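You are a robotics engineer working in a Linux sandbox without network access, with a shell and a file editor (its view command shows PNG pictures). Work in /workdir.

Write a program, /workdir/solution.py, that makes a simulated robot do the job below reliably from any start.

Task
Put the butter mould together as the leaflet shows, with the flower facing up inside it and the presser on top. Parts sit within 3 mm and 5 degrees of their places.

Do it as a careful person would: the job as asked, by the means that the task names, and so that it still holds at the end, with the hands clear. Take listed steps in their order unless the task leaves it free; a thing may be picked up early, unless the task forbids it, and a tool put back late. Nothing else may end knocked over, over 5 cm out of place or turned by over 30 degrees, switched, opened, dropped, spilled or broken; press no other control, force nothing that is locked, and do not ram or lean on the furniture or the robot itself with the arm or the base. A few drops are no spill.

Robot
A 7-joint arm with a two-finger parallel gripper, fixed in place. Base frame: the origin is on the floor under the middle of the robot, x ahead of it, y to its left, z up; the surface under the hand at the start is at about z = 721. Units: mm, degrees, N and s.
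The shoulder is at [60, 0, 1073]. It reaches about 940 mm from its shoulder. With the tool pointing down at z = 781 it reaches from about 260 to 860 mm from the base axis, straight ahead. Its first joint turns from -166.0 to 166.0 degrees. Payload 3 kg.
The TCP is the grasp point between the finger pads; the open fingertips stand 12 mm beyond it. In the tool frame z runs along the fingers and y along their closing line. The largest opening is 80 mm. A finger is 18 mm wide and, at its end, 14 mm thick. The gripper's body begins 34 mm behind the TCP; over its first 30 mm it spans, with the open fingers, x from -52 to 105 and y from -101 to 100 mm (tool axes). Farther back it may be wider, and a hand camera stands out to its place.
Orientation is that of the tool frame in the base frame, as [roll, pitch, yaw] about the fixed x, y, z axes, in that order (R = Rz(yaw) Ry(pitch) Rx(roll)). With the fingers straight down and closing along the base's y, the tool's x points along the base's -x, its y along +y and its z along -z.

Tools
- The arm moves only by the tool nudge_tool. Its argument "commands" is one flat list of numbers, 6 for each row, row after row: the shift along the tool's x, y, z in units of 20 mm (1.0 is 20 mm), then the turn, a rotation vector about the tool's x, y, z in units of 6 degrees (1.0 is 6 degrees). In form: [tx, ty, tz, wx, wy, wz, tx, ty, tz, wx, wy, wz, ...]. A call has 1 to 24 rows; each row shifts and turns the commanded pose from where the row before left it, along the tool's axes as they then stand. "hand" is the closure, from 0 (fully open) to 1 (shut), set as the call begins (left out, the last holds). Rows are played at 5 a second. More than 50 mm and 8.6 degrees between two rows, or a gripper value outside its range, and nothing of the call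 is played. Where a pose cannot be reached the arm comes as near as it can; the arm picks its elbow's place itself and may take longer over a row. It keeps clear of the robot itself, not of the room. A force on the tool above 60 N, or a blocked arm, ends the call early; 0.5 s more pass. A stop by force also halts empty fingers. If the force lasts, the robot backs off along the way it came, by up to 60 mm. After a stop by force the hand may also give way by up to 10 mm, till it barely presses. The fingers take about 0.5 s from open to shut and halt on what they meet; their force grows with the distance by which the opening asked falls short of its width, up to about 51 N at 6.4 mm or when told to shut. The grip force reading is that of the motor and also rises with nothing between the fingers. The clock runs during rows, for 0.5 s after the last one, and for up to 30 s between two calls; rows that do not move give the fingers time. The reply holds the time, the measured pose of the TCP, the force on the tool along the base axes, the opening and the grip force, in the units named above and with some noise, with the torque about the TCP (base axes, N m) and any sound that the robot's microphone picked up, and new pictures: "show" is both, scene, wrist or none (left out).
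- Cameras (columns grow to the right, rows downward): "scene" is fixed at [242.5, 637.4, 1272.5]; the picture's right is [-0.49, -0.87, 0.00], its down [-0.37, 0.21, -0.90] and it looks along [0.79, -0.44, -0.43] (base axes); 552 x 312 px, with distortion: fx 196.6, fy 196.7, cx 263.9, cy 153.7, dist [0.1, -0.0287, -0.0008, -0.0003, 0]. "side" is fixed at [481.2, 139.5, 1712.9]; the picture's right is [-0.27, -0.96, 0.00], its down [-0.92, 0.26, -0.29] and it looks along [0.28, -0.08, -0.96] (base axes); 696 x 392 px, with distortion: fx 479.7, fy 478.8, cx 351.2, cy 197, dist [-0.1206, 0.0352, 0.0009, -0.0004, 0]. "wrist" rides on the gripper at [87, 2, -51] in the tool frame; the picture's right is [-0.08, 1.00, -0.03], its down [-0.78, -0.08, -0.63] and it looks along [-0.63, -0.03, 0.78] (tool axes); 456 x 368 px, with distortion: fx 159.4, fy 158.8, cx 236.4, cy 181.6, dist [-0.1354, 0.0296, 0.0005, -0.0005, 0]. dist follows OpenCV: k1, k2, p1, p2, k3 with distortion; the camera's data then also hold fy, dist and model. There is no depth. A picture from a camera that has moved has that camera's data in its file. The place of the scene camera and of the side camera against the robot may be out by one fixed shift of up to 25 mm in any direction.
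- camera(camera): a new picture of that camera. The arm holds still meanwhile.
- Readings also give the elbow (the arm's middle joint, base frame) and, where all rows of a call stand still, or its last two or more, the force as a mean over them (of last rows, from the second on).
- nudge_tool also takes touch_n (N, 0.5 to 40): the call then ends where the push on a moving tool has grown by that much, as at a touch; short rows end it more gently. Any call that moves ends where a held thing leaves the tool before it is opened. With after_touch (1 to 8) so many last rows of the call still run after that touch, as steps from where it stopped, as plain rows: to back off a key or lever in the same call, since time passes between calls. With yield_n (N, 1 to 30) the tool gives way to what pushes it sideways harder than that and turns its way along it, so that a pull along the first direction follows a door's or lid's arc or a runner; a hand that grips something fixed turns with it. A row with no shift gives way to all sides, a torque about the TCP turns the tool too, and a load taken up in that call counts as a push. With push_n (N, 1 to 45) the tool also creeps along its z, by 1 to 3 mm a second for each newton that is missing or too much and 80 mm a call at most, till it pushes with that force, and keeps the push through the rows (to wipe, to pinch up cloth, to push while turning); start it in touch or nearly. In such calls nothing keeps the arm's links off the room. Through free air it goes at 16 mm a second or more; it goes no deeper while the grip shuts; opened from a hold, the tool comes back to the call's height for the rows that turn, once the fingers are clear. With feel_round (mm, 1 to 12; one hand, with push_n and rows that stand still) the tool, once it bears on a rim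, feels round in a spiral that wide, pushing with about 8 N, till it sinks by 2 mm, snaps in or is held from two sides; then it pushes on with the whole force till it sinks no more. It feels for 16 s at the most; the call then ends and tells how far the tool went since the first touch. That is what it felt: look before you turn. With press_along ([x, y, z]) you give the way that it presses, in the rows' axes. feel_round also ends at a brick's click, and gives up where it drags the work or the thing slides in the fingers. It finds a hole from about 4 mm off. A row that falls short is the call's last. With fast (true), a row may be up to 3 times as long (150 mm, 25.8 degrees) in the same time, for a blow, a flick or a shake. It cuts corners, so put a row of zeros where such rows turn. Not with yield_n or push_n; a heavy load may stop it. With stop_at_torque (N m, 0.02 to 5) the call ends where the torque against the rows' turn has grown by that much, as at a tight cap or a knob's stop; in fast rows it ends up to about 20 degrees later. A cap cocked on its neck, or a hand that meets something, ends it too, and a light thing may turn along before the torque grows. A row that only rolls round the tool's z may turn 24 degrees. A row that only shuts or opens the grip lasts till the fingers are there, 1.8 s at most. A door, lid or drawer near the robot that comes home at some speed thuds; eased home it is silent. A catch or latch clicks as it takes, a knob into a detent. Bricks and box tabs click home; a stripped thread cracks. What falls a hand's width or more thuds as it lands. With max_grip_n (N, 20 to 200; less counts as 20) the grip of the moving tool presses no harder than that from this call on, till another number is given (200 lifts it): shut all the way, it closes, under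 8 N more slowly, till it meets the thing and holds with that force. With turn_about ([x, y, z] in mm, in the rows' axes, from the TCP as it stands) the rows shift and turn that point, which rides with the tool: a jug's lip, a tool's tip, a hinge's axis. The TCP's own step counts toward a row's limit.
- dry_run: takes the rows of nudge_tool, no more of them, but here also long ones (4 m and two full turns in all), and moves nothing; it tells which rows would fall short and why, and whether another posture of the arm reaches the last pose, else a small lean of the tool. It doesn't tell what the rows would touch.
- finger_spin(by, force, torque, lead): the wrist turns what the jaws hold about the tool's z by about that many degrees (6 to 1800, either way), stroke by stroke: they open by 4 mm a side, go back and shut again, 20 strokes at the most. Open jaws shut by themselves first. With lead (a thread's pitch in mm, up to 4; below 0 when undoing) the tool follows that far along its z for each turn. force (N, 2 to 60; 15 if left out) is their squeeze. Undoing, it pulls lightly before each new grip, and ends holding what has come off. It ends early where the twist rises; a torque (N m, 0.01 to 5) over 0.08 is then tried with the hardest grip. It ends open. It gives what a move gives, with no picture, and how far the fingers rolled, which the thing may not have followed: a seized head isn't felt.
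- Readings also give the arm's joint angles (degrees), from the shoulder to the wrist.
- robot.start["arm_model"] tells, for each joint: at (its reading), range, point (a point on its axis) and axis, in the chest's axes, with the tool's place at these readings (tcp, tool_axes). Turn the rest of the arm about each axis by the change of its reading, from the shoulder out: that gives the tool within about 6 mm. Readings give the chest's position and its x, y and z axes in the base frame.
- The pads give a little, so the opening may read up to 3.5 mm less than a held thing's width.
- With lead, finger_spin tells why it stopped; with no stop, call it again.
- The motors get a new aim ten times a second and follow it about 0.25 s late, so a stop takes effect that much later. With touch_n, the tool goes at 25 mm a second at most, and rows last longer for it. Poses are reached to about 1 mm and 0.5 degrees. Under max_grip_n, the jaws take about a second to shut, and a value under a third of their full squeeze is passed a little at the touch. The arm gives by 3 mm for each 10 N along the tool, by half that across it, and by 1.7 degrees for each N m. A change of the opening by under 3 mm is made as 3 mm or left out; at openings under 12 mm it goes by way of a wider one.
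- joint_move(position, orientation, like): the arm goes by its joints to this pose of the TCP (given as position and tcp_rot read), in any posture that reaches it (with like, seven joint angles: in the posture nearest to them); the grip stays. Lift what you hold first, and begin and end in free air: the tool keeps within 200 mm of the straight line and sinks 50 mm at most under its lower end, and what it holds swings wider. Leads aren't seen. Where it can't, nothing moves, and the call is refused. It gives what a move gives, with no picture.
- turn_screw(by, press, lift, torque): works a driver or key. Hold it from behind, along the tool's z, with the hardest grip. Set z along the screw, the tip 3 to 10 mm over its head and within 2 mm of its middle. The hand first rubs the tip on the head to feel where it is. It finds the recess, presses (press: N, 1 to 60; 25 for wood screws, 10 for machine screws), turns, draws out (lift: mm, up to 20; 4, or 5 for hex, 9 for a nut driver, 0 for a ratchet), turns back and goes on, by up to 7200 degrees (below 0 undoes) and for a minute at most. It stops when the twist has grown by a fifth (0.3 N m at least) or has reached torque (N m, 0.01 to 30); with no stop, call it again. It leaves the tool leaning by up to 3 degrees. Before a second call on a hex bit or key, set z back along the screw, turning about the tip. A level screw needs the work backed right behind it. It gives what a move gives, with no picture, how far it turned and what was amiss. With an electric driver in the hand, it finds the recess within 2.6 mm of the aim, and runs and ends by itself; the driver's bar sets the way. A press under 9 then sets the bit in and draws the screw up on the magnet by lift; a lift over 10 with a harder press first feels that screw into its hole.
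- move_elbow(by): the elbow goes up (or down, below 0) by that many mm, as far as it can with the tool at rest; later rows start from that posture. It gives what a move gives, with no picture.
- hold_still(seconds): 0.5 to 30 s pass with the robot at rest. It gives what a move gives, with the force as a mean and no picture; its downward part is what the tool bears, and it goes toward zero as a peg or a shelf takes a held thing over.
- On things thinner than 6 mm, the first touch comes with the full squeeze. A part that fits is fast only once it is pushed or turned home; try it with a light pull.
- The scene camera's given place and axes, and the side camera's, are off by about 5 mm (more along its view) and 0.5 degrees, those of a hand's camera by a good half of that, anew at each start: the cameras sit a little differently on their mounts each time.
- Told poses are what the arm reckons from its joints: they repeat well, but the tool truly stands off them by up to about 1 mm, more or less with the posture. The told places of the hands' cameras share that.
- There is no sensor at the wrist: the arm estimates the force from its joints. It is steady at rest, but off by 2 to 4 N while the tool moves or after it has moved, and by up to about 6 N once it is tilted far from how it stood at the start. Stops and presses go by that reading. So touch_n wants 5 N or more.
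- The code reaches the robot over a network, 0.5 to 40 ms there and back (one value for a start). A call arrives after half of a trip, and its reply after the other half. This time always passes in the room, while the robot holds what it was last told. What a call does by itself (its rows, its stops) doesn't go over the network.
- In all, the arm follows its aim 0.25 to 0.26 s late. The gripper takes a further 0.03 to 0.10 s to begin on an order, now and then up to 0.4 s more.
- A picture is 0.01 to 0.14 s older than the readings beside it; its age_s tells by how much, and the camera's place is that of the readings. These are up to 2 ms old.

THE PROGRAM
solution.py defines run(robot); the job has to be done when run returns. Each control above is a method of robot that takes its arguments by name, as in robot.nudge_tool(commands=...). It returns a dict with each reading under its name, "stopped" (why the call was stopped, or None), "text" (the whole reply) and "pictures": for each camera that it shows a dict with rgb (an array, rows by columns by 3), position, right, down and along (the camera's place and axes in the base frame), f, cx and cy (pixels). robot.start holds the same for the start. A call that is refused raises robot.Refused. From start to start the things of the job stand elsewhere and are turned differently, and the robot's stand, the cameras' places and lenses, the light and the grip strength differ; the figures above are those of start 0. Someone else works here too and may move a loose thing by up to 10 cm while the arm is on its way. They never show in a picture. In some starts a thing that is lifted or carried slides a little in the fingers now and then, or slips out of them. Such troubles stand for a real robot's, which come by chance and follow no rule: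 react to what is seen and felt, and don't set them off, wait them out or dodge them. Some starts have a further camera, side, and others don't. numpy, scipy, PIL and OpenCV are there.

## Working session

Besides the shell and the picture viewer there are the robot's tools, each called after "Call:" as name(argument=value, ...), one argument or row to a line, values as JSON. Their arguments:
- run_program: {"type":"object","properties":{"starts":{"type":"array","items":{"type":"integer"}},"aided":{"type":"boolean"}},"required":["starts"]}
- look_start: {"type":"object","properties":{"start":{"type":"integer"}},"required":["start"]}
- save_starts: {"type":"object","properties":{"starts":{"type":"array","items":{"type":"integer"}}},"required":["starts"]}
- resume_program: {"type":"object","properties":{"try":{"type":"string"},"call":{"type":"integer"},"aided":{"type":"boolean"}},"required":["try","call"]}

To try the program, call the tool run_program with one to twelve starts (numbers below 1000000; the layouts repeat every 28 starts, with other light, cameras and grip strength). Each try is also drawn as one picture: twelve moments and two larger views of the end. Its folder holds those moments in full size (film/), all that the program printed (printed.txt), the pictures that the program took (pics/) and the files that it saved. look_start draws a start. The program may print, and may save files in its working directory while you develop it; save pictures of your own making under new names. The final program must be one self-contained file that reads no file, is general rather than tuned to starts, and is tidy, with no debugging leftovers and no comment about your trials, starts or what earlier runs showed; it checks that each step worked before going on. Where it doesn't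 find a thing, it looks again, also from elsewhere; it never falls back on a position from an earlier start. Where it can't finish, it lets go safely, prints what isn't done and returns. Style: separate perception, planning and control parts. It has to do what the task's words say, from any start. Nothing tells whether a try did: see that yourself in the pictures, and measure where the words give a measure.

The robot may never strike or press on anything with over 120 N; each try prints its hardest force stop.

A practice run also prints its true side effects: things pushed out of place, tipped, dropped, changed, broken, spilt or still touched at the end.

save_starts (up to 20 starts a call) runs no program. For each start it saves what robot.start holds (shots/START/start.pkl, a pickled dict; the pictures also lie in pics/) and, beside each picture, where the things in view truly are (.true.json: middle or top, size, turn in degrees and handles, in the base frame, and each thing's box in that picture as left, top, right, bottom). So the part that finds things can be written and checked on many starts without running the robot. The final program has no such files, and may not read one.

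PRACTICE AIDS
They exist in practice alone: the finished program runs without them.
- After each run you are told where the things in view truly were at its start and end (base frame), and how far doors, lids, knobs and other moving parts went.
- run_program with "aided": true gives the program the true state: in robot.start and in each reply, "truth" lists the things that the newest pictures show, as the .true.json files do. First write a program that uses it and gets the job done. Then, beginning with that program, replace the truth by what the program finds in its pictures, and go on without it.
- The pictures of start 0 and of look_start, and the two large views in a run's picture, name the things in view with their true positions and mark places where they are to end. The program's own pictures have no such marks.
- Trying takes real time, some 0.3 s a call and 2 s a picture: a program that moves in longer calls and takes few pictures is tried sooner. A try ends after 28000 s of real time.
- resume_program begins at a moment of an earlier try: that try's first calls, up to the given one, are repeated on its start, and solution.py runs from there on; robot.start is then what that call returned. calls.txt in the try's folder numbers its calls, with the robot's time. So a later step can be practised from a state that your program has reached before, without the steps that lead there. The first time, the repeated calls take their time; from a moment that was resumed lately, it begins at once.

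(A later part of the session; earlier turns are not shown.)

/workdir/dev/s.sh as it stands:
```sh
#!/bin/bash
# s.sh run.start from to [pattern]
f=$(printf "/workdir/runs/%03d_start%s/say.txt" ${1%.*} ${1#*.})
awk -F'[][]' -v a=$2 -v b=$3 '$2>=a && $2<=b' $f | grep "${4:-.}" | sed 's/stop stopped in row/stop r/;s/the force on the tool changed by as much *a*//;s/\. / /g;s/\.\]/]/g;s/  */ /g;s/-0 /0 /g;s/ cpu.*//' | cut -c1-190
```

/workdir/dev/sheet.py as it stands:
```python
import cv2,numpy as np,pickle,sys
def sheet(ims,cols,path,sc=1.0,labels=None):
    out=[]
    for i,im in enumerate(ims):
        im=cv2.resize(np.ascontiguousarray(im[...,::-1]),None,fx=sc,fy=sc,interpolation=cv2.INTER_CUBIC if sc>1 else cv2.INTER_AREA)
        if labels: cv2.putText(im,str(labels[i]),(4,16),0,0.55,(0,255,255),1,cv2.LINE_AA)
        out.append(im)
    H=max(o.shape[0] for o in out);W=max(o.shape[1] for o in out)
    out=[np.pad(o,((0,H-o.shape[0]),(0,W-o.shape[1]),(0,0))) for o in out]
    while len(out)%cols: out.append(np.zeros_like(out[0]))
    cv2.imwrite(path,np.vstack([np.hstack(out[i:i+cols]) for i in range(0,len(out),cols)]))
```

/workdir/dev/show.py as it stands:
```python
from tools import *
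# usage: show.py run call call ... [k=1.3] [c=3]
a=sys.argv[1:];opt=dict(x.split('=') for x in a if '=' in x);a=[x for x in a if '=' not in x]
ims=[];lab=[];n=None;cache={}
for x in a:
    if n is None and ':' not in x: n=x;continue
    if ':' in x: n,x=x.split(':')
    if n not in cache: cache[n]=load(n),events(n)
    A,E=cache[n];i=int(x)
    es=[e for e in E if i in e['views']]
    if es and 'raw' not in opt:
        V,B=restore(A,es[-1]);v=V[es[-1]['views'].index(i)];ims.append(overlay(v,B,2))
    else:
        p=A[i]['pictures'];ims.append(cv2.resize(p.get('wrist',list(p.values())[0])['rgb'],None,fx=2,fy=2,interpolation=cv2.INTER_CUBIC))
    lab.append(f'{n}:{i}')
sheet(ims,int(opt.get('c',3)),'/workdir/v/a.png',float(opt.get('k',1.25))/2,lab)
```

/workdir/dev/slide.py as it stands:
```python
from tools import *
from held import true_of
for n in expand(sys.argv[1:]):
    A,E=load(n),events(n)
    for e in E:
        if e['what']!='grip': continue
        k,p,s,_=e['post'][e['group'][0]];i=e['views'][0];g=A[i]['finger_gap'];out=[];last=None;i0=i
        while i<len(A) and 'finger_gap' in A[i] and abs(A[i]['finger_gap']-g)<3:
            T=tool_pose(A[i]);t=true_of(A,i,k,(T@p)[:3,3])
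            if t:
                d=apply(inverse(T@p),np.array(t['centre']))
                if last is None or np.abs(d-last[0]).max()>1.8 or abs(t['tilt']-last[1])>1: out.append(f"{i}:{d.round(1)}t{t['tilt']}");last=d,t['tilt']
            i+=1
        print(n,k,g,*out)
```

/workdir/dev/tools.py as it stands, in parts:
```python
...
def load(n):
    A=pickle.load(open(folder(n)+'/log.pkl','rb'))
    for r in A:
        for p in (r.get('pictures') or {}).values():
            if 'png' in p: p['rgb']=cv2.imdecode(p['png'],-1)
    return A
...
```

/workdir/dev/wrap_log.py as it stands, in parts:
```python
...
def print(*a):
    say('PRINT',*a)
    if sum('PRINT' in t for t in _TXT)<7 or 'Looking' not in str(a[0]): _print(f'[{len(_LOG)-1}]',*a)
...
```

View /workdir/v/a.png

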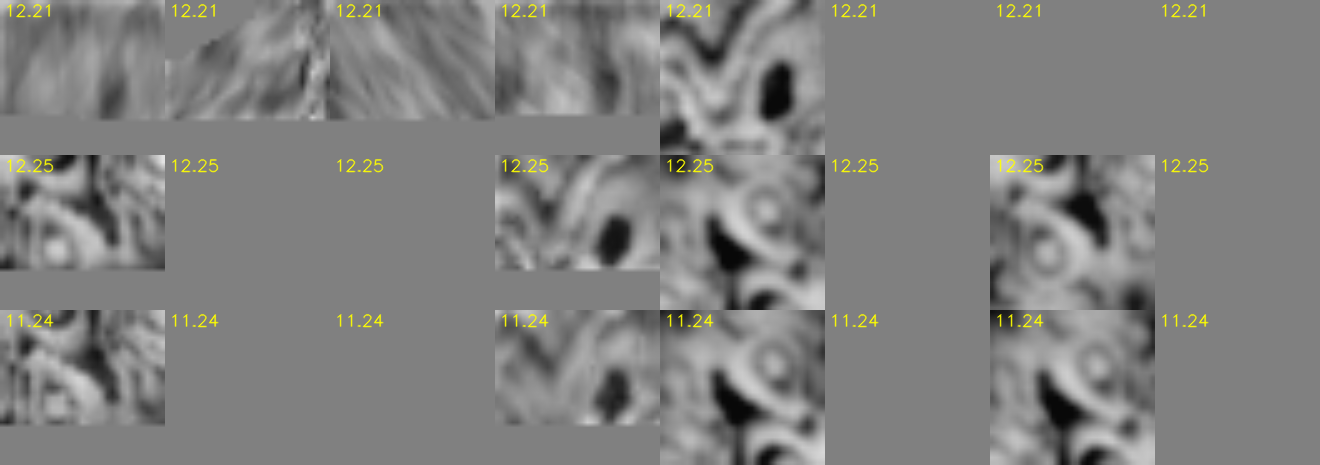

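```bash
cd /workdir/dev; python3 slide.py 12.25 | grep plate | cut -c1-250; ../dev/s.sh 12.25 105 126 | cut -c1-140; python3 - <<'E'
from tools import *
A=load('12.25');print([i for i in range(105,140) if A[i].get('pictures')])
E
python3 show.py 12.25 109 112 117 119 121 122 125 128 k=1 c=4 raw=1
```

```text
12.25 plate 46.0 109:[ 0.9 -0.7 -0.2]t0 111:[ 0.4 -0.5  0.8]t68 112:[ 0.5 -0.2  1.2]t92
12.25 plate 46.2 123:[ 0.4 -0.2 -1. ]t90 125:[ 0.3 -0.6 -0.8]t180 127:[-0.2 -0.3 -0.8]t155 128:[ 0.3  0.4 -0.5]t130 129:[ 0.5  0.6 -0.5]t155 130:[-0.6  0.2 -0. ]t130
12.25 plate 46.2 144:[ 0.4  0.3 -0.7]t90 146:[ 1.1  0.1 -0.6]t180 148:[ 0.1 -0.1 -0.4]t155 149:[ 0.8  0.1 -1. ]t130 150:[-0.2  0.3 -0.8]t155 151:[-0.8  0.7 -0.3]t130 152:[-0.1  0.8 -1.6]t116 153:[ 0.1  0.8 -1.2]t100 154:[-1.5  1.  -4.5]t134 155:[-1.6
[105] MOVE plate [718 502 733] up [ 0 0 -1] grip [28 0 -9] [0 1 0] lean 15 75 open 67 [682 7 34 22] [514 75 80 23] to None [ 1 0 0]
[106] track plate 1 0.88 [ 0.6 0.3 0 0 0 -0.1]
[108] track plate 1 0.79 [-1.5 0.1 0 0 0 -0.3]
[115] stop r 3: [322.1, -457.9, 799.8] [1.7, -4.0, 1.4] 46.00
[115] let go plate [ 457.7 -510.2 18.2 -69.4 -69.4 -69.1] [-36 58 -49 116 101 112 22]
[117] track plate 1 0.91 [ 0 0.1 3.1 -0.1 0 0 ]
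[118] MOVE plate [ 333 -454 773] up [ 1 0 -0] grip [ 6 0 12] [-0.03 -1 -0.06] lean 65 25 open 67 [556 57 79 -24] [ 486 49 35 -146] to None [
[120] track plate 1 0.86 [ 0 -0.8 0 -0.3 0 0 ]
[122] track plate 1 0.82 [ 0 -0.2 0.1 0.2 0 0 ]
[125] PRINT the plate has slid too far in the fingers
[106, 108, 109, 112, 113, 117, 120, 122, 123, 125, 127, 128, 129, 130, 134, 135, 139]Traceback (most recent call last):
  File "/workdir/dev/show.py", line 14, in <module>
    p=A[i]['pictures'];ims.append(cv2.resize(p.get('wrist',list(p.values())[0])['rgb'],None,fx=2,fy=2,interpolation=cv2.INTER_CUBIC))
                                                           ~~~~~~~~~~~~~~~~^^^
IndexError: list index out of range
```

View /workdir/v/a.png

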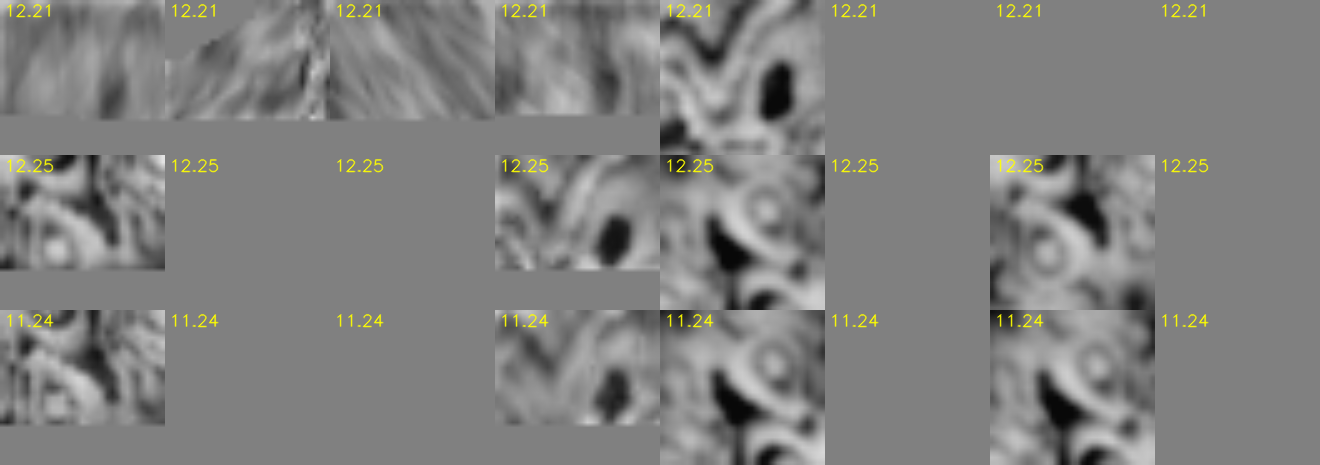

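```bash
cd /workdir && ls && wc src/*.py && cat build.sh drop.sh && ls dev
```

```text
build.sh
dev
drop.sh
pics
runs
shots
solution.py
src
start0
tr.py
v
  216   957  7969 src/00_head.py
  138   933  6197 src/10_kit.py
  294  1786 14935 src/20_view.py
  239  1467 13102 src/30_find.py
  213  1204 10431 src/35_scene.py
  272  1700 13982 src/40_plan.py
   87   423  3676 src/50_arm.py
  287  1340 13287 src/60_job.py
 1746  9810 83579 total
#!/bin/bash
cd /workdir; cat src/*.py > solution.py; for w in "$@"; do cat dev/wrap_$w.py >> solution.py; done; python3 -c "import ast;ast.parse(open('solution.py').read())"; wc -l solution.py
#!/bin/bash
cd /workdir; ./build.sh log drop; sed -i "s/DROP_KINDS/'$*'.split()/" solution.py
S.py
cal.py
cal23.pkl
ch.py
chk.py
col.py
crops.py
det.py
dims.py
dims2.py
dr.py
faces.py
first.py
fp.py
geo.py
h2.py
h3.py
held.py
leaf.py
lib0.py
par.sh
rect.py
rf.py
s.sh
sheet.py
show.py
slide.py
sub.py
tone.py
tools.py
wrap_drop.py
wrap_exp.py
wrap_log.py
wrap_truth.py
zoom.py
```

```bash
cd /workdir && cat src/60_job.py
```

```text
class Job:
    """The steps of the work, each with its check."""

    # How many steps in a row may pass without one more part coming into its seat.
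    PATIENCE = 16
    SURVEY_SWERVES = (0, 15, -15, 30, -30)
    # Headings and pitches of the views round a spot.
    ROUND_VIEWS = ((170, 0), (90, 25), (-10, 0), (-80, 25))
    # Attempts to let a part in: how far to the side of its place, and with what push.
    ATTEMPTS = ((0, 0, 7), (0, 0, 10), (0, 0.9, 10), (0, -0.9, 10), (1.5, 0, 12), (-1.5, 0, 12))

    def __init__(self, robot):
        self.arm = Arm(robot)
        self.arm.follow([], show=True)
        self.scene = Scene(Lens(self.arm.reply))
        self.hand = Hand(self.scene.lens)
        # The held part, its move, and the view and its pose at the grip.
        self.part = self.move = self.gripped = None
        self.focus, self.balked, self.surveys = None, False, 0

    # ---- moving and looking

    def view(self):
        if "wrist" not in (self.arm.reply.get("pictures") or {}):
            self.go([], show=True)
        return View(self.arm.reply, self.scene.lens)

    def cloud(self, gap=None):
        """All that moves with the tool."""
        return np.vstack([self.hand.cloud(self.arm.gap if gap is None else gap)] + ([self.part.cloud()] if self.part else []))

    def go(self, poses, **options):
        arrived = self.arm.follow(poses, **options)
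        self.check_grip()
        if not arrived:
            raise Setback(f"the arm didn't get there ({self.arm.reply['stopped'] or 'out of reach'})")

    def feel(self, pose, step, force=7.0, show=False):
        """Goes down to the pose until it touches. Returns how far above it the tool has stopped."""
        self.arm.follow([pose], step=step, touch=force, show=show)
        self.check_grip()
        return (self.arm.pose - pose)[2, 3]

    def travel(self, goal, gap=None):
        self.go(route(self.scene.relief(), self.cloud(gap), self.arm.aim, goal), gap=gap, show=True)

    def look(self, target, distance, heading, pitch):
        gap = None if self.part else WIDEST_GAP
        self.travel(viewpoint(self.scene.lens, self.scene.relief(), self.cloud(gap), target, distance, heading, pitch), gap)
        return self.view()

    def look_round(self, spot):
        target, distance = np.r_[spot[:2], self.scene.table.height + 20], max(230, self.scene.lens.focal[0])
        forward = heading_and_lean(self.arm.aim)[0] - azimuth(target) > 45
        return [self.look(target, distance, *angles) for angles in self.ROUND_VIEWS[::1 if forward else -1]]

    def look_along(self, azimuths, reach, distance, heading, pitch):
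        foot = np.r_[SHOULDER[:2], self.scene.table.height]
        return [self.look(foot + reach * direction(angle), distance, heading, pitch) for angle in azimuths]

    def survey(self):
        """Looks over the whole table, each time from elsewhere, finds the kit, and measures both it and the camera."""
        scene, table = self.scene, self.scene.table
        swerve = self.SURVEY_SWERVES[self.surveys % len(self.SURVEY_SWERVES)]
        self.surveys, self.focus = self.surveys + 1, None
        views = self.look_along(np.array([-12, 20, 52]) + swerve, 660, 470, swerve, 0)
        if scene.lens.grey is None:
            scene.lens.grey = table.grey(views)
        if not scene.board:
            table.chart(views, scene.bodies)
            scene.discover(views, ["board"])
        if not scene.board:
            raise Setback("the board isn't in sight")
        middle = scene.board.middle
        reach = min(np.linalg.norm((middle - SHOULDER)[:2]) + 70, 720)
        views += self.look_along(azimuth(middle) + np.array([20, 0, -20]) + swerve, reach, 390, 175, 25)
        scene.calibrate(views, [scene.board], (12, 9, 7, 5, 5))
        views += self.look_round(scene.board.middle)
        scene.calibrate(views, [scene.board], (9, 7, 5, 5, 3, 2, 2, 1.5))
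        table.chart(views, scene.bodies)
        scene.update(views[:6])
        scene.calibrate(views, scene.upright(), (3, 2, 1.5, 1.5))
        table.chart(views, scene.bodies, with_clutter=True)
        return views

    def confirm(self, body):
        """Measures a body anew in the picture at hand, unless it is hidden. It has to be about where it was."""
        before, self.focus, views = body.pose, body.middle, [self.view()]
        if in_sight(views, body, self.scene.bodies, 0.04):
            if self.scene.track(views, body) < SEEN or max(apart(before, body.pose)) > 8:
                raise Setback(f"the {body.kind} is not where it was")

    # ---- taking and putting

    def check_grip(self):
        if self.part and self.arm.gap < 3:
            part = self.let_go()
            self.scene.lose(part)
            raise Setback(f"the {part.kind} has slipped out of the fingers")

    def let_go(self):
        part, self.part, self.balked = self.part, None, False
        part.pose, part.held = self.arm.pose @ part.pose, False
        self.focus = part.middle
        return part

    def choose_move(self, part, aside=False):
        """The best move in reach that brings a part nearer to its seat, or aside. None if there is none."""
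        scene, relief = self.scene, self.scene.relief(part)
        if part.held:
            grips = [Grips(inverse(part.pose)[None], np.zeros(1), self.move.width, self.move.opening)]
            direct = self.move.place.anchor is scene.board and not self.balked
        else:
            grips = list(takes(self.hand, scene.relief(), part.pose, grips_on(self.hand, part)))
            direct = scene.freedom(part) != ANYHOW and part.pose[2, 2] > 0.98
        if not grips:
            return None
        for places in [rests(scene, relief, part)] if aside else stages(scene, relief, part, direct):
            for move in moves(self.hand, relief, grips, places)[:8]:
                take, cloud = self.arm.aim if part.held else part.pose @ move.grip, self.hand.cloud(move.opening)
                way = route(relief, cloud, self.arm.aim, take) + route(relief, cloud, take, where(move.place) @ move.grip)
                if is_sure(part, move) and self.arm.reaches(way):
                    return move
        return None

    def pick(self, part, move):
        self.focus = part.middle
        self.travel(raised(part.pose @ move.grip, 65), move.opening)
        self.confirm(part)
        take = part.pose @ move.grip
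        self.go([raised(take, 62)])
        if self.feel(take, 5, show=True) > 3:
            raise Setback(f"something is in the way to the {part.kind}")
        if self.arm.reply["stopped"]:
            self.go([raised(self.arm.aim, 1)], show=True)
        self.confirm(part)
        self.arm.follow([], gap=0, show=True)
        if abs(self.arm.gap - move.width) > 5:
            self.arm.follow([], gap=move.opening)
            raise Setback(f"the fingers didn't get the {part.kind}")
        off = inverse(self.arm.pose) @ take
        part.pose, part.held = shift(y=-off[1, 3]) @ off @ inverse(move.grip), True
        self.part, self.gripped = part, (self.view(), part.pose)
        self.go([raised(self.arm.aim, 16)], step=6)

    def aim_at(self, place, x=0.0, y=0.0):
        """Measures the held part and its place in one picture. Returns the tool pose that joins them."""
        view, self.part.pose = self.gripped
        self.part.pose = slide_between(view, self.view(), self.part, self.scene.bodies) @ self.part.pose
        if place.anchor:
            self.confirm(place.anchor)
        goal = where(place) @ shift(x, y) @ inverse(self.part.pose)
        if self.scene.relief().clearance(goal[None], self.hand.cloud(self.arm.gap))[0] < -3:
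            self.balked = True
            raise Setback(f"the {self.part.kind} has slid too far in the fingers")
        return goal

    def insert(self, place):
        """Lets the held part down until it bears on the floor of its place."""
        self.travel(raised(where(place) @ inverse(self.part.pose), place.entry + 30))
        goal = self.aim_at(place)
        for x, y, push in self.ATTEMPTS:
            self.go([raised(goal, place.entry + 5)], step=10, show=True)
            goal = self.aim_at(place, x, y)
            self.go([raised(goal, place.entry + 3)], step=3)
            if self.feel(raised(goal, -3), 2.5, push) < 7 or not place.entry:
                return
        self.balked = True
        raise Setback(f"the {self.part.kind} doesn't go in")

    def put(self, place):
        self.insert(place)
        relief, gaps = self.scene.relief(), np.minimum(self.move.width + np.array(RELEASE_PLAYS), WIDEST_GAP)
        roomy = relief.clearance(raised(self.arm.pose[None], 2), self.hand.finger_cloud(gaps[0]), 3)[0] > 1
        part = self.let_go()
        part.pose = where(place)
        self.go([], gap=gaps[0 if roomy else 1])
        self.go([raised(self.arm.aim, 30), raised(self.arm.aim, 70)], step=20, show=True)
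        if place.anchor:
            self.confirm(place.anchor)
            part.pose = where(place)
        self.confirm(part)
        self.scene.judge([self.view()], part)
        if place.anchor is self.scene.board and part not in self.scene.seated:
            raise Setback(f"the {part.kind} doesn't seem to sit right")

    def shift_one(self, parts, aside=False):
        """Makes the move of the first of the parts that has one. Returns whether any had."""
        for part in parts:
            move = self.choose_move(part, aside)
            if move:
                self.move = move
                if not part.held:
                    self.pick(part, move)
                self.put(move.place)
                return True
        return False

    def draw(self, part):
        """Presses on a part with the shut fingers and draws it to where it can be taken. Returns whether there is a way."""
        self.focus, plan = part.middle, drag(self.hand, self.scene, part)
        if plan is None:
            return False
        press, way = plan
        self.travel(raised(press, 50), WIDEST_GAP)
        self.confirm(part)
        self.go([], gap=0)
        if not 2 < self.feel(raised(press, -8), 4) < 14:
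            raise Setback(f"the fingers didn't meet the {part.kind}")
        self.go([raised(self.arm.aim, -2.5)])
        self.arm.follow([shift(*way) @ self.arm.aim], step=6)
        part.pose = shift(*way) @ part.pose
        self.go([raised(self.arm.aim, 50)], step=10)
        self.go([], gap=WIDEST_GAP, show=True)
        self.confirm(part)
        return True

    # ---- the whole

    def advance(self, kind):
        """Brings a part of this kind to its seat, or a step nearer to it."""
        scene = self.scene
        parts = sorted(scene.loose(kind), key=lambda part: (round(part.pose[2, 2], 2), np.linalg.norm(part.middle)))
        self.arm.lift_elbow()
        if not (self.shift_one(parts) or self.draw(parts[0]) or self.shift_one(scene.in_way_of(parts[0]), aside=True)):
            raise Setback(f"there is no way to take the {kind}")

    def step(self):
        """Does what is due next. Returns True once a last look has shown the mould complete."""
        scene, to_do = self.scene, self.scene.to_do()
        if not scene.board or (to_do and to_do[0] in scene.missing()):
            self.survey()
        elif self.part:
            if not self.shift_one([self.part]):
                self.set_down()
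                raise Setback("there was no place for the part in the hand")
        elif to_do:
            self.advance(to_do[0])
        else:
            scene.update(self.look_round(scene.board.middle))
            return not scene.to_do()
        return False

    def recover(self):
        """Draws back, and finds out how things stand round the spot of the last step."""
        if self.focus is not None:
            self.arm.follow([raised(self.arm.aim, 40)], step=10)
            self.check_grip()
            self.scene.update(self.look_round(self.focus))

    def set_down(self):
        """Lays the held part on the table just as it hangs."""
        relief = self.scene.relief()
        goal = shift(*free_spot(self.scene, relief) - apply(self.arm.aim, self.part.middle)) @ self.arm.aim
        goal = raised(goal, -relief.clearance(goal[None], self.cloud())[0])
        self.travel(raised(goal, 30))
        self.feel(raised(goal, -3), 2.5)
        self.scene.lose(self.let_go())
        self.go([], gap=self.arm.gap + max(RELEASE_PLAYS))

    def assemble(self):
        fewest, idle, shaken = len(ORDER), 0, False
        while idle < self.PATIENCE:
            try:
                if shaken:
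                    self.recover()
                shaken = False
                if self.step():
                    return
            except (Setback, self.arm.robot.Refused) as setback:
                print(f"Looking again, as {setback}.")
                shaken = True
            left = len(self.scene.to_do())
            fewest, idle = (left, 0) if left < fewest else (fewest, idle + 1)
        self.give_up()

    def give_up(self):
        with suppress(Setback, self.arm.robot.Refused):
            if self.part:
                self.set_down()
            self.go([raised(self.arm.aim, 80)], step=10)
        print("Not done:", ", ".join(self.scene.to_do()) or "the last check")


def run(robot):
    Job(robot).assemble()
```

```bash
cd /workdir && cat src/00_head.py src/10_kit.py
```

```text
"""Puts the butter mould together in the leaflet's order: flower plate, sides, ends, yokes, presser.

Perception fits models of the parts to the wrist camera's pictures, planning chooses grips, views
and paths that are in reach and clear of things, and control moves the arm and checks each step.
Lengths are in mm and angles in degrees; poses are 4 x 4 matrices in the base frame.
"""
from collections import namedtuple
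from contextlib import suppress
from functools import cached_property

import cv2
import numpy as np
from scipy.spatial import ConvexHull
from scipy.spatial.transform import Rotation

# ======================================================================================
# Geometry
# ======================================================================================

X, Y, Z = np.eye(3)
WOOD, BROWN, GREEN, PAPER = range(4)


def twist(six):
    """The pose of a shift and a rotation vector, or one for each row of them."""
    six = np.asarray(six, float)
    poses = np.zeros(six.shape[:-1] + (4, 4))
    poses[..., :3, :3] = Rotation.from_rotvec(six[..., 3:], degrees=True).as_matrix()
    poses[..., :3, 3], poses[..., 3, 3] = six[..., :3], 1
    return poses


def shift(x=0.0, y=0.0, z=0.0):
    return twist(np.stack(np.broadcast_arrays(x, y, z, 0, 0, 0), -1))


def turn(vectors):
    return twist(np.concatenate([np.zeros_like(vectors), vectors], -1))


def turn_of(pose):
    return Rotation.from_matrix(pose[..., :3, :3]).as_rotvec(degrees=True)


inverse = np.linalg.inv


def apply(poses, points):
    """The points moved by a pose, or by each of many."""
    moved = np.asarray(points) @ np.swapaxes(poses[..., :3, :3], -1, -2)
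    return moved + (poses[:3, 3] if poses.ndim == 2 else poses[:, None, :3, 3])


def combined(first, second):
    """Each of the first poses times each of the second."""
    return (np.reshape(first, (-1, 1, 4, 4)) @ np.reshape(second, (-1, 4, 4))).reshape(-1, 4, 4)


def raised(poses, by):
    return shift(z=by) @ poses


def dot(a, b):
    return np.einsum("...i,...i", a, b)


def across(vectors, axes):
    """The direction of the vectors' share that is square to the axes."""
    return unit(vectors - axes * dot(vectors, axes)[..., None])


def ramp(values, zero, one):
    return np.clip((values - zero) / (one - zero), 0, 1)


def unit(vectors):
    return vectors / (np.sqrt(dot(vectors, vectors))[..., None] + 1e-12)


def bearing(vector):
    return np.degrees(np.arctan2(vector[1], vector[0]))


def direction(angle):
    return np.array([np.cos(np.radians(angle)), np.sin(np.radians(angle)), 0.0])


def wrap(angle):
    return (angle + 180) % 360 - 180


def angle_between(a, b):
    return np.degrees(np.arccos(np.clip(dot(a, b), -1, 1)))


def swing(a, b):
    """The rotation vector of the least turn that takes direction a to direction b."""
    return unit(np.cross(a, b + 1e-5 * Y)) * angle_between(a, b)[..., None]


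def levelling(pose):
    """The least turn within a pose that stands its z upright."""
    return turn(swing(Z, pose[2, :3]))


def apart(a, b):
    """The distance and the angle between two poses."""
    return np.linalg.norm(a[:3, 3] - b[:3, 3]), np.linalg.norm(turn_of(inverse(a) @ b))


def grid(*axes):
    return np.stack(np.meshgrid(*axes, indexing="ij"), -1).reshape(-1, len(axes)).astype(float)


def steps(reach, step):
    count = int(round(reach / step))
    return np.arange(-count, count + 1) * step


def thinned(rows, count):
    return rows[np.linspace(0, len(rows) - 1, min(count, len(rows))).astype(int)]


def in_batches(function, rows, size=1000):
    return np.concatenate([function(some) for some in np.split(rows, np.arange(size, len(rows), size))])


class Solid:
    """A convex piece of a shape."""

    def __init__(self, corners, colour=WOOD):
        self.corners, self.colour = np.asarray(corners, float), colour
        self.hull = ConvexHull(self.corners)
        self.planes = np.unique(self.hull.equations.round(5) + 0.0, axis=0)

    def distance(self, points):
        """About how far the points lie outside; negative inside."""
        return (self.planes[:, :3] @ points.T + self.planes[:, 3:]).max(0)

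    def edges(self):
        """Each edge's two ends, and the normals of its two faces."""
        normals = self.hull.equations[:, :3]
        for i, neighbours in enumerate(self.hull.neighbors):
            for k, j in enumerate(neighbours):
                if i < j and normals[i] @ normals[j] < 0.9999:
                    yield *self.corners[np.delete(self.hull.simplices[i], k)], normals[i], normals[j]

    def entry(self, eye, points):
        """At what share of the way from the eye to each point this piece begins; 1 where it isn't in the way."""
        at_eye = (self.planes[:, :3] @ eye + self.planes[:, 3])[:, None]
        at_point = self.planes[:, :3] @ points.T + self.planes[:, 3:]
        crossing = at_eye / (at_eye - at_point + 1e-12)
        enters = np.where(at_eye >= at_point, crossing, 0).max(0, initial=0)
        leaves = np.where(at_eye < at_point, crossing, 1).min(0, initial=1)
        return np.where(enters < leaves, enters, 1.0)


class Shape:
    """A union of convex pieces, with points spread along its true edges and over its faces."""

    EDGE_STEP = 2.5

    def __init__(self, solids, face_step=6.0):
        self.solids = solids
        corners = np.vstack([s.corners for s in solids])
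        self.low, self.high = corners.min(0), corners.max(0)
        self.corners = corners[ConvexHull(corners).vertices]
        edges = [np.vstack([self._along(*edge) for edge in s.edges()]) for s in solids]
        self.points, self.tangents, self.normals_a, self.normals_b = np.split(np.vstack(edges), 4, axis=1)
        self.colours = np.repeat([s.colour for s in solids], [len(e) for e in edges])
        faces = [self._over(s, face_step) for s in solids]
        self.skin, self.skin_normals = np.split(np.vstack(faces), 2, axis=1)
        self.skin_colours = np.repeat([s.colour for s in solids], [len(f) for f in faces])
        under_skin = self.skin - 2.5 * self.skin_normals
        self.flesh = under_skin[self.distance(under_skin) < -2]

    def distance(self, points):
        return np.min([s.distance(points) for s in self.solids], axis=0)

    def _along(self, start, end, a, b):
        count = max(1, int(round(np.linalg.norm(end - start) / self.EDGE_STEP)))
        points = start + np.outer((np.arange(count) + 0.5) / count, end - start)
        free = np.ones(count, bool)
        for own, other in ((a, b), (b, a)):
            free &= self.distance(points + 0.3 * across(other, own) - 0.01 * own) > 0
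        return np.hstack([points, np.tile(np.r_[unit(end - start), a, b], (count, 1))])[free]

    def _over(self, solid, step):
        rows = []
        for plane in solid.planes:
            normal = plane[:3]
            corners = solid.corners[np.abs(solid.corners @ normal + plane[3]) < 0.02]
            first = across(np.eye(3)[np.argmin(np.abs(normal))], normal)
            axes = np.array([first, np.cross(normal, first)])
            flat = corners @ axes.T
            counts = np.maximum(1, np.round(np.ptp(flat, axis=0) / step))
            share = grid(*[(np.arange(n) + 0.5) / n for n in counts])
            points = (flat.min(0) + share * np.ptp(flat, axis=0)) @ axes - normal * plane[3]
            points = points[(solid.distance(points) < 0.05) & (self.distance(points + 0.2 * normal) > 0.1)]
            rows.append(np.hstack([points, np.tile(normal, (len(points), 1))]))
        return np.vstack(rows)


def box(xs, ys, zs, colour=WOOD):
    return Solid(grid(xs, ys, zs), colour)


def slab(outline, half):
    """A convex outline in x and z, with a thickness along y."""
    return [(x, y, z) for x, z in outline for y in (-half, half)]


def lathe(profile, sides=20):
    """A convex profile of radius and height, turned about z."""
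    return [r * direction(a) + z * Z for r, z in profile for a in np.arange(sides) * 360 / sides]

# ======================================================================================
# The kit and the hand. A part's frame lies in its middle, x along it and z up. All of the
# kit shares one size factor, which is measured.
# ======================================================================================

def slotted_shape(length, width, height, slot_length, slot_y, slot_width, depth, colour):
    """A block with two slots along it."""
    x, y, top = length / 2, width / 2, height / 2
    inner, outer, end, upper = slot_y - slot_width / 2, slot_y + slot_width / 2, slot_length / 2, (top - depth, top)
    solids = [box((-x, x), (-y, y), (-top, top - depth), colour), box((-end, end), (-inner, inner), upper, colour)]
    for s in (-1, 1):
        solids += [box((-end, end), (s * outer, s * y), upper, colour), box((s * end, s * x), (-y, y), upper, colour)]
    return Shape(solids, 8.0)


def side_shape():
    """A board with a notch near each end, and two upright grooves in its +y face."""
    solids = [box((-49.5, 49.5), (-6, 6), (-33, 33))]
    for s in (-1, 1):
        solids += [box((s * 49.5, s * 60.6), (-6, 1.5), (-33, 33)), box((s * 60.6, s * 67.3), (-6, 6), (-33, 33)),
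                   box((s * 67.3, s * 82.6), (-6, 6), (-33, 21)), box((s * 82.6, s * 90), (-6, 6), (-33, 33))]
    return Shape(solids)


def end_shape():
    outline = [(a * x, b * z) for a in (-1, 1) for b in (-1, 1) for x, z in ((29, 26.2), (27.2, 28))]
    return Shape([Solid(slab(outline, 5))])


def yoke_shape():
    bar = [(s * x, z) for s in (-1, 1) for x, z in ((51, -4), (51, 16), (46, 21))]
    leg = [(37.6, -4), (51, -4), (51, -18.5), (48.5, -21), (39.3, -21), (37.6, -15)]
    return Shape([Solid(slab(o, 6.8), BROWN) for o in (bar, leg, [(-x, z) for x, z in leg])], 5.0)


def presser_shape():
    return Shape([box((-48.8, 48.8), (-23.6, 23.6), (-41, -28)),
                  Solid(lathe([(9, -28), (9, 8)]), BROWN),
                  Solid(lathe([(9, 8), (13.8, 12), (13.8, 34), (8, 41)]), BROWN)])


SHAPES = {
    "board": slotted_shape(228.6, 138.9, 22, 182.5, 31, 14.5, 10, WOOD),
    "long stand": slotted_shape(200, 100, 18, 181.6, 30, 13, 12, GREEN),
    "short stand": slotted_shape(80, 100, 18, 59.6, 30, 11.1, 12, GREEN),
    "leaflet": Shape([Solid(apply(turn(-36 * X), grid((-200, 200), (-1, 1), (-156, 156))), PAPER)], 20.0),
    "plate": Shape([box((-48.8, 48.8), (-23.7, 23.7), (-8, 7.2))]),
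    "side": side_shape(),
    "end": end_shape(),
    "yoke": yoke_shape(),
    "presser": presser_shape(),
}

ORDER = ("plate", "side", "side", "end", "end", "yoke", "yoke", "presser")
NOMINAL_TABLE, NOMINAL_SIZE = 721.0, 0.96
SEAT_TOLERANCE = (3.0, 5.0)
HALF_TURN = turn(180 * Z)
STANDS = {"side": "long stand", "end": "short stand"}
STAND_SLOT_Y, STAND_SLOT_FLOOR, STAND_SLOT_DEPTH = 30.0, -3.0, 12.0

# The directions of a part that point up in the ways that it can lie, the upright way first.
UPS = {"plate": [Z, Y, X], "side": [Z, Y, X], "end": [Z, Y], "yoke": [Z, Y, -Z, X],
       "presser": [Z, unit(Y - 0.16 * Z), unit(X - 0.56 * Z)]}

# A part's place in the board's frame; its twin's place is half a turn round the board.
SEATS = {
    "plate": shift(z=19),
    "side": shift(0, -31, 34),
    "end": shift(55, 0, 39) @ turn(90 * Z),
    "yoke": shift(75, 0, 60) @ turn(90 * Z),
    "presser": shift(z=68),
}
# How far above its place a part begins to go in.
ENTRIES = {"plate": 0.0, "side": 10.0, "end": 56.0, "yoke": 17.0, "presser": 40.0}

# Where the fingers can take a part: the closing line, the width there, and the points between the pads.
HOLDS = {
    "plate": [(Y, 48, grid(steps(39, 13), [0], [0])), (Z, 16, grid([-36, 0, 36], [-12, 0, 12], [0]))],
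    "side": [(Y, 12, grid(steps(38, 19), [0], [-19, 19])), (Y, 12, grid([-76, 76], [0], [-20, 10])),
             (Z, 66, grid([-55, -30, 0, 30, 55], [0], [0]))],
    "end": [(Y, 10, grid([-16, 0, 16], [0], [-15, 0, 15])), (X, 58, grid([0], [0], [-17, 0, 17])),
            (Z, 56, grid([-17, 0, 17], [0], [0]))],
    "yoke": [(Y, 14, grid(steps(42, 14), [0], [9])), (Y, 14, grid([-44, 44], [0], [-9])),
             (Z, 25, grid([-25, 0, 25], [0], [8.5])), (Z, 42, grid([-43, 43], [0], [0]))],
    "presser": [(direction(a), 27.6, grid([0], [0], [24])) for a in range(0, 180, 15)],
}

FINGERTIP, WIDEST_GAP = 12.0, 80.0
PALM = box((-36, 36), (-104, 104), (-110, -34))
DOWN = turn(180 * Y)


def finger_solids(gap):
    """The two fingers in the tool frame."""
    tip = [(x, y, z) for x in (-9, 9) for y, z in ((0, FINGERTIP), (14, FINGERTIP), (0, -8), (16, -8))]
    root = [(x, y, z) for x in (-11, 11) for y, z in ((0, -8), (16, -8), (0, -36), (28, -26), (28, -36))]
    return [Solid([(x, s * (y + gap / 2), z) for x, y, z in piece]) for s in (-1, 1) for piece in (tip, root)]


def hand_solids(camera):
    """What follows behind the fingers in the tool frame: the palm, the camera on its bracket, and the wrist."""
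    x, y, _ = camera
    return [box((-33, 33), (-102, 102), (-105, -34)), box((-52, x + 20), (y - 25, y + 25), (-105, -34)),
            Solid(lathe([(60, -105), (60, -290)], 12))]


class Body:
    """A thing on the table. Its pose is in the base frame, or in the tool frame while it is held."""

    def __init__(self, kind, pose, size):
        self.kind, self.shape, self.pose, self.size = kind, SHAPES[kind], pose, size
        self.held = False

    def at(self, pose):
        return Body(self.kind, pose, self.size)

    @property
    def middle(self):
        return self.pose[:3, 3]

    @property
    def half(self):
        return -self.shape.low * self.size

    def corners(self):
        return apply(self.pose, self.shape.corners * self.size)

    def cloud(self):
        """Points all over its surface."""
        return apply(self.pose, np.vstack([self.shape.points[::2], self.shape.skin]) * self.size)

    def distance(self, points):
        return self.shape.distance(apply(inverse(self.pose), points) / self.size) * self.size


def lacking(kinds, bodies):
    """Those of the listed kinds that the bodies don't account for."""
    return [kind for i, kind in enumerate(kinds) if kinds[:i + 1].count(kind) > sum(body.kind == kind for body in bodies)]
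```

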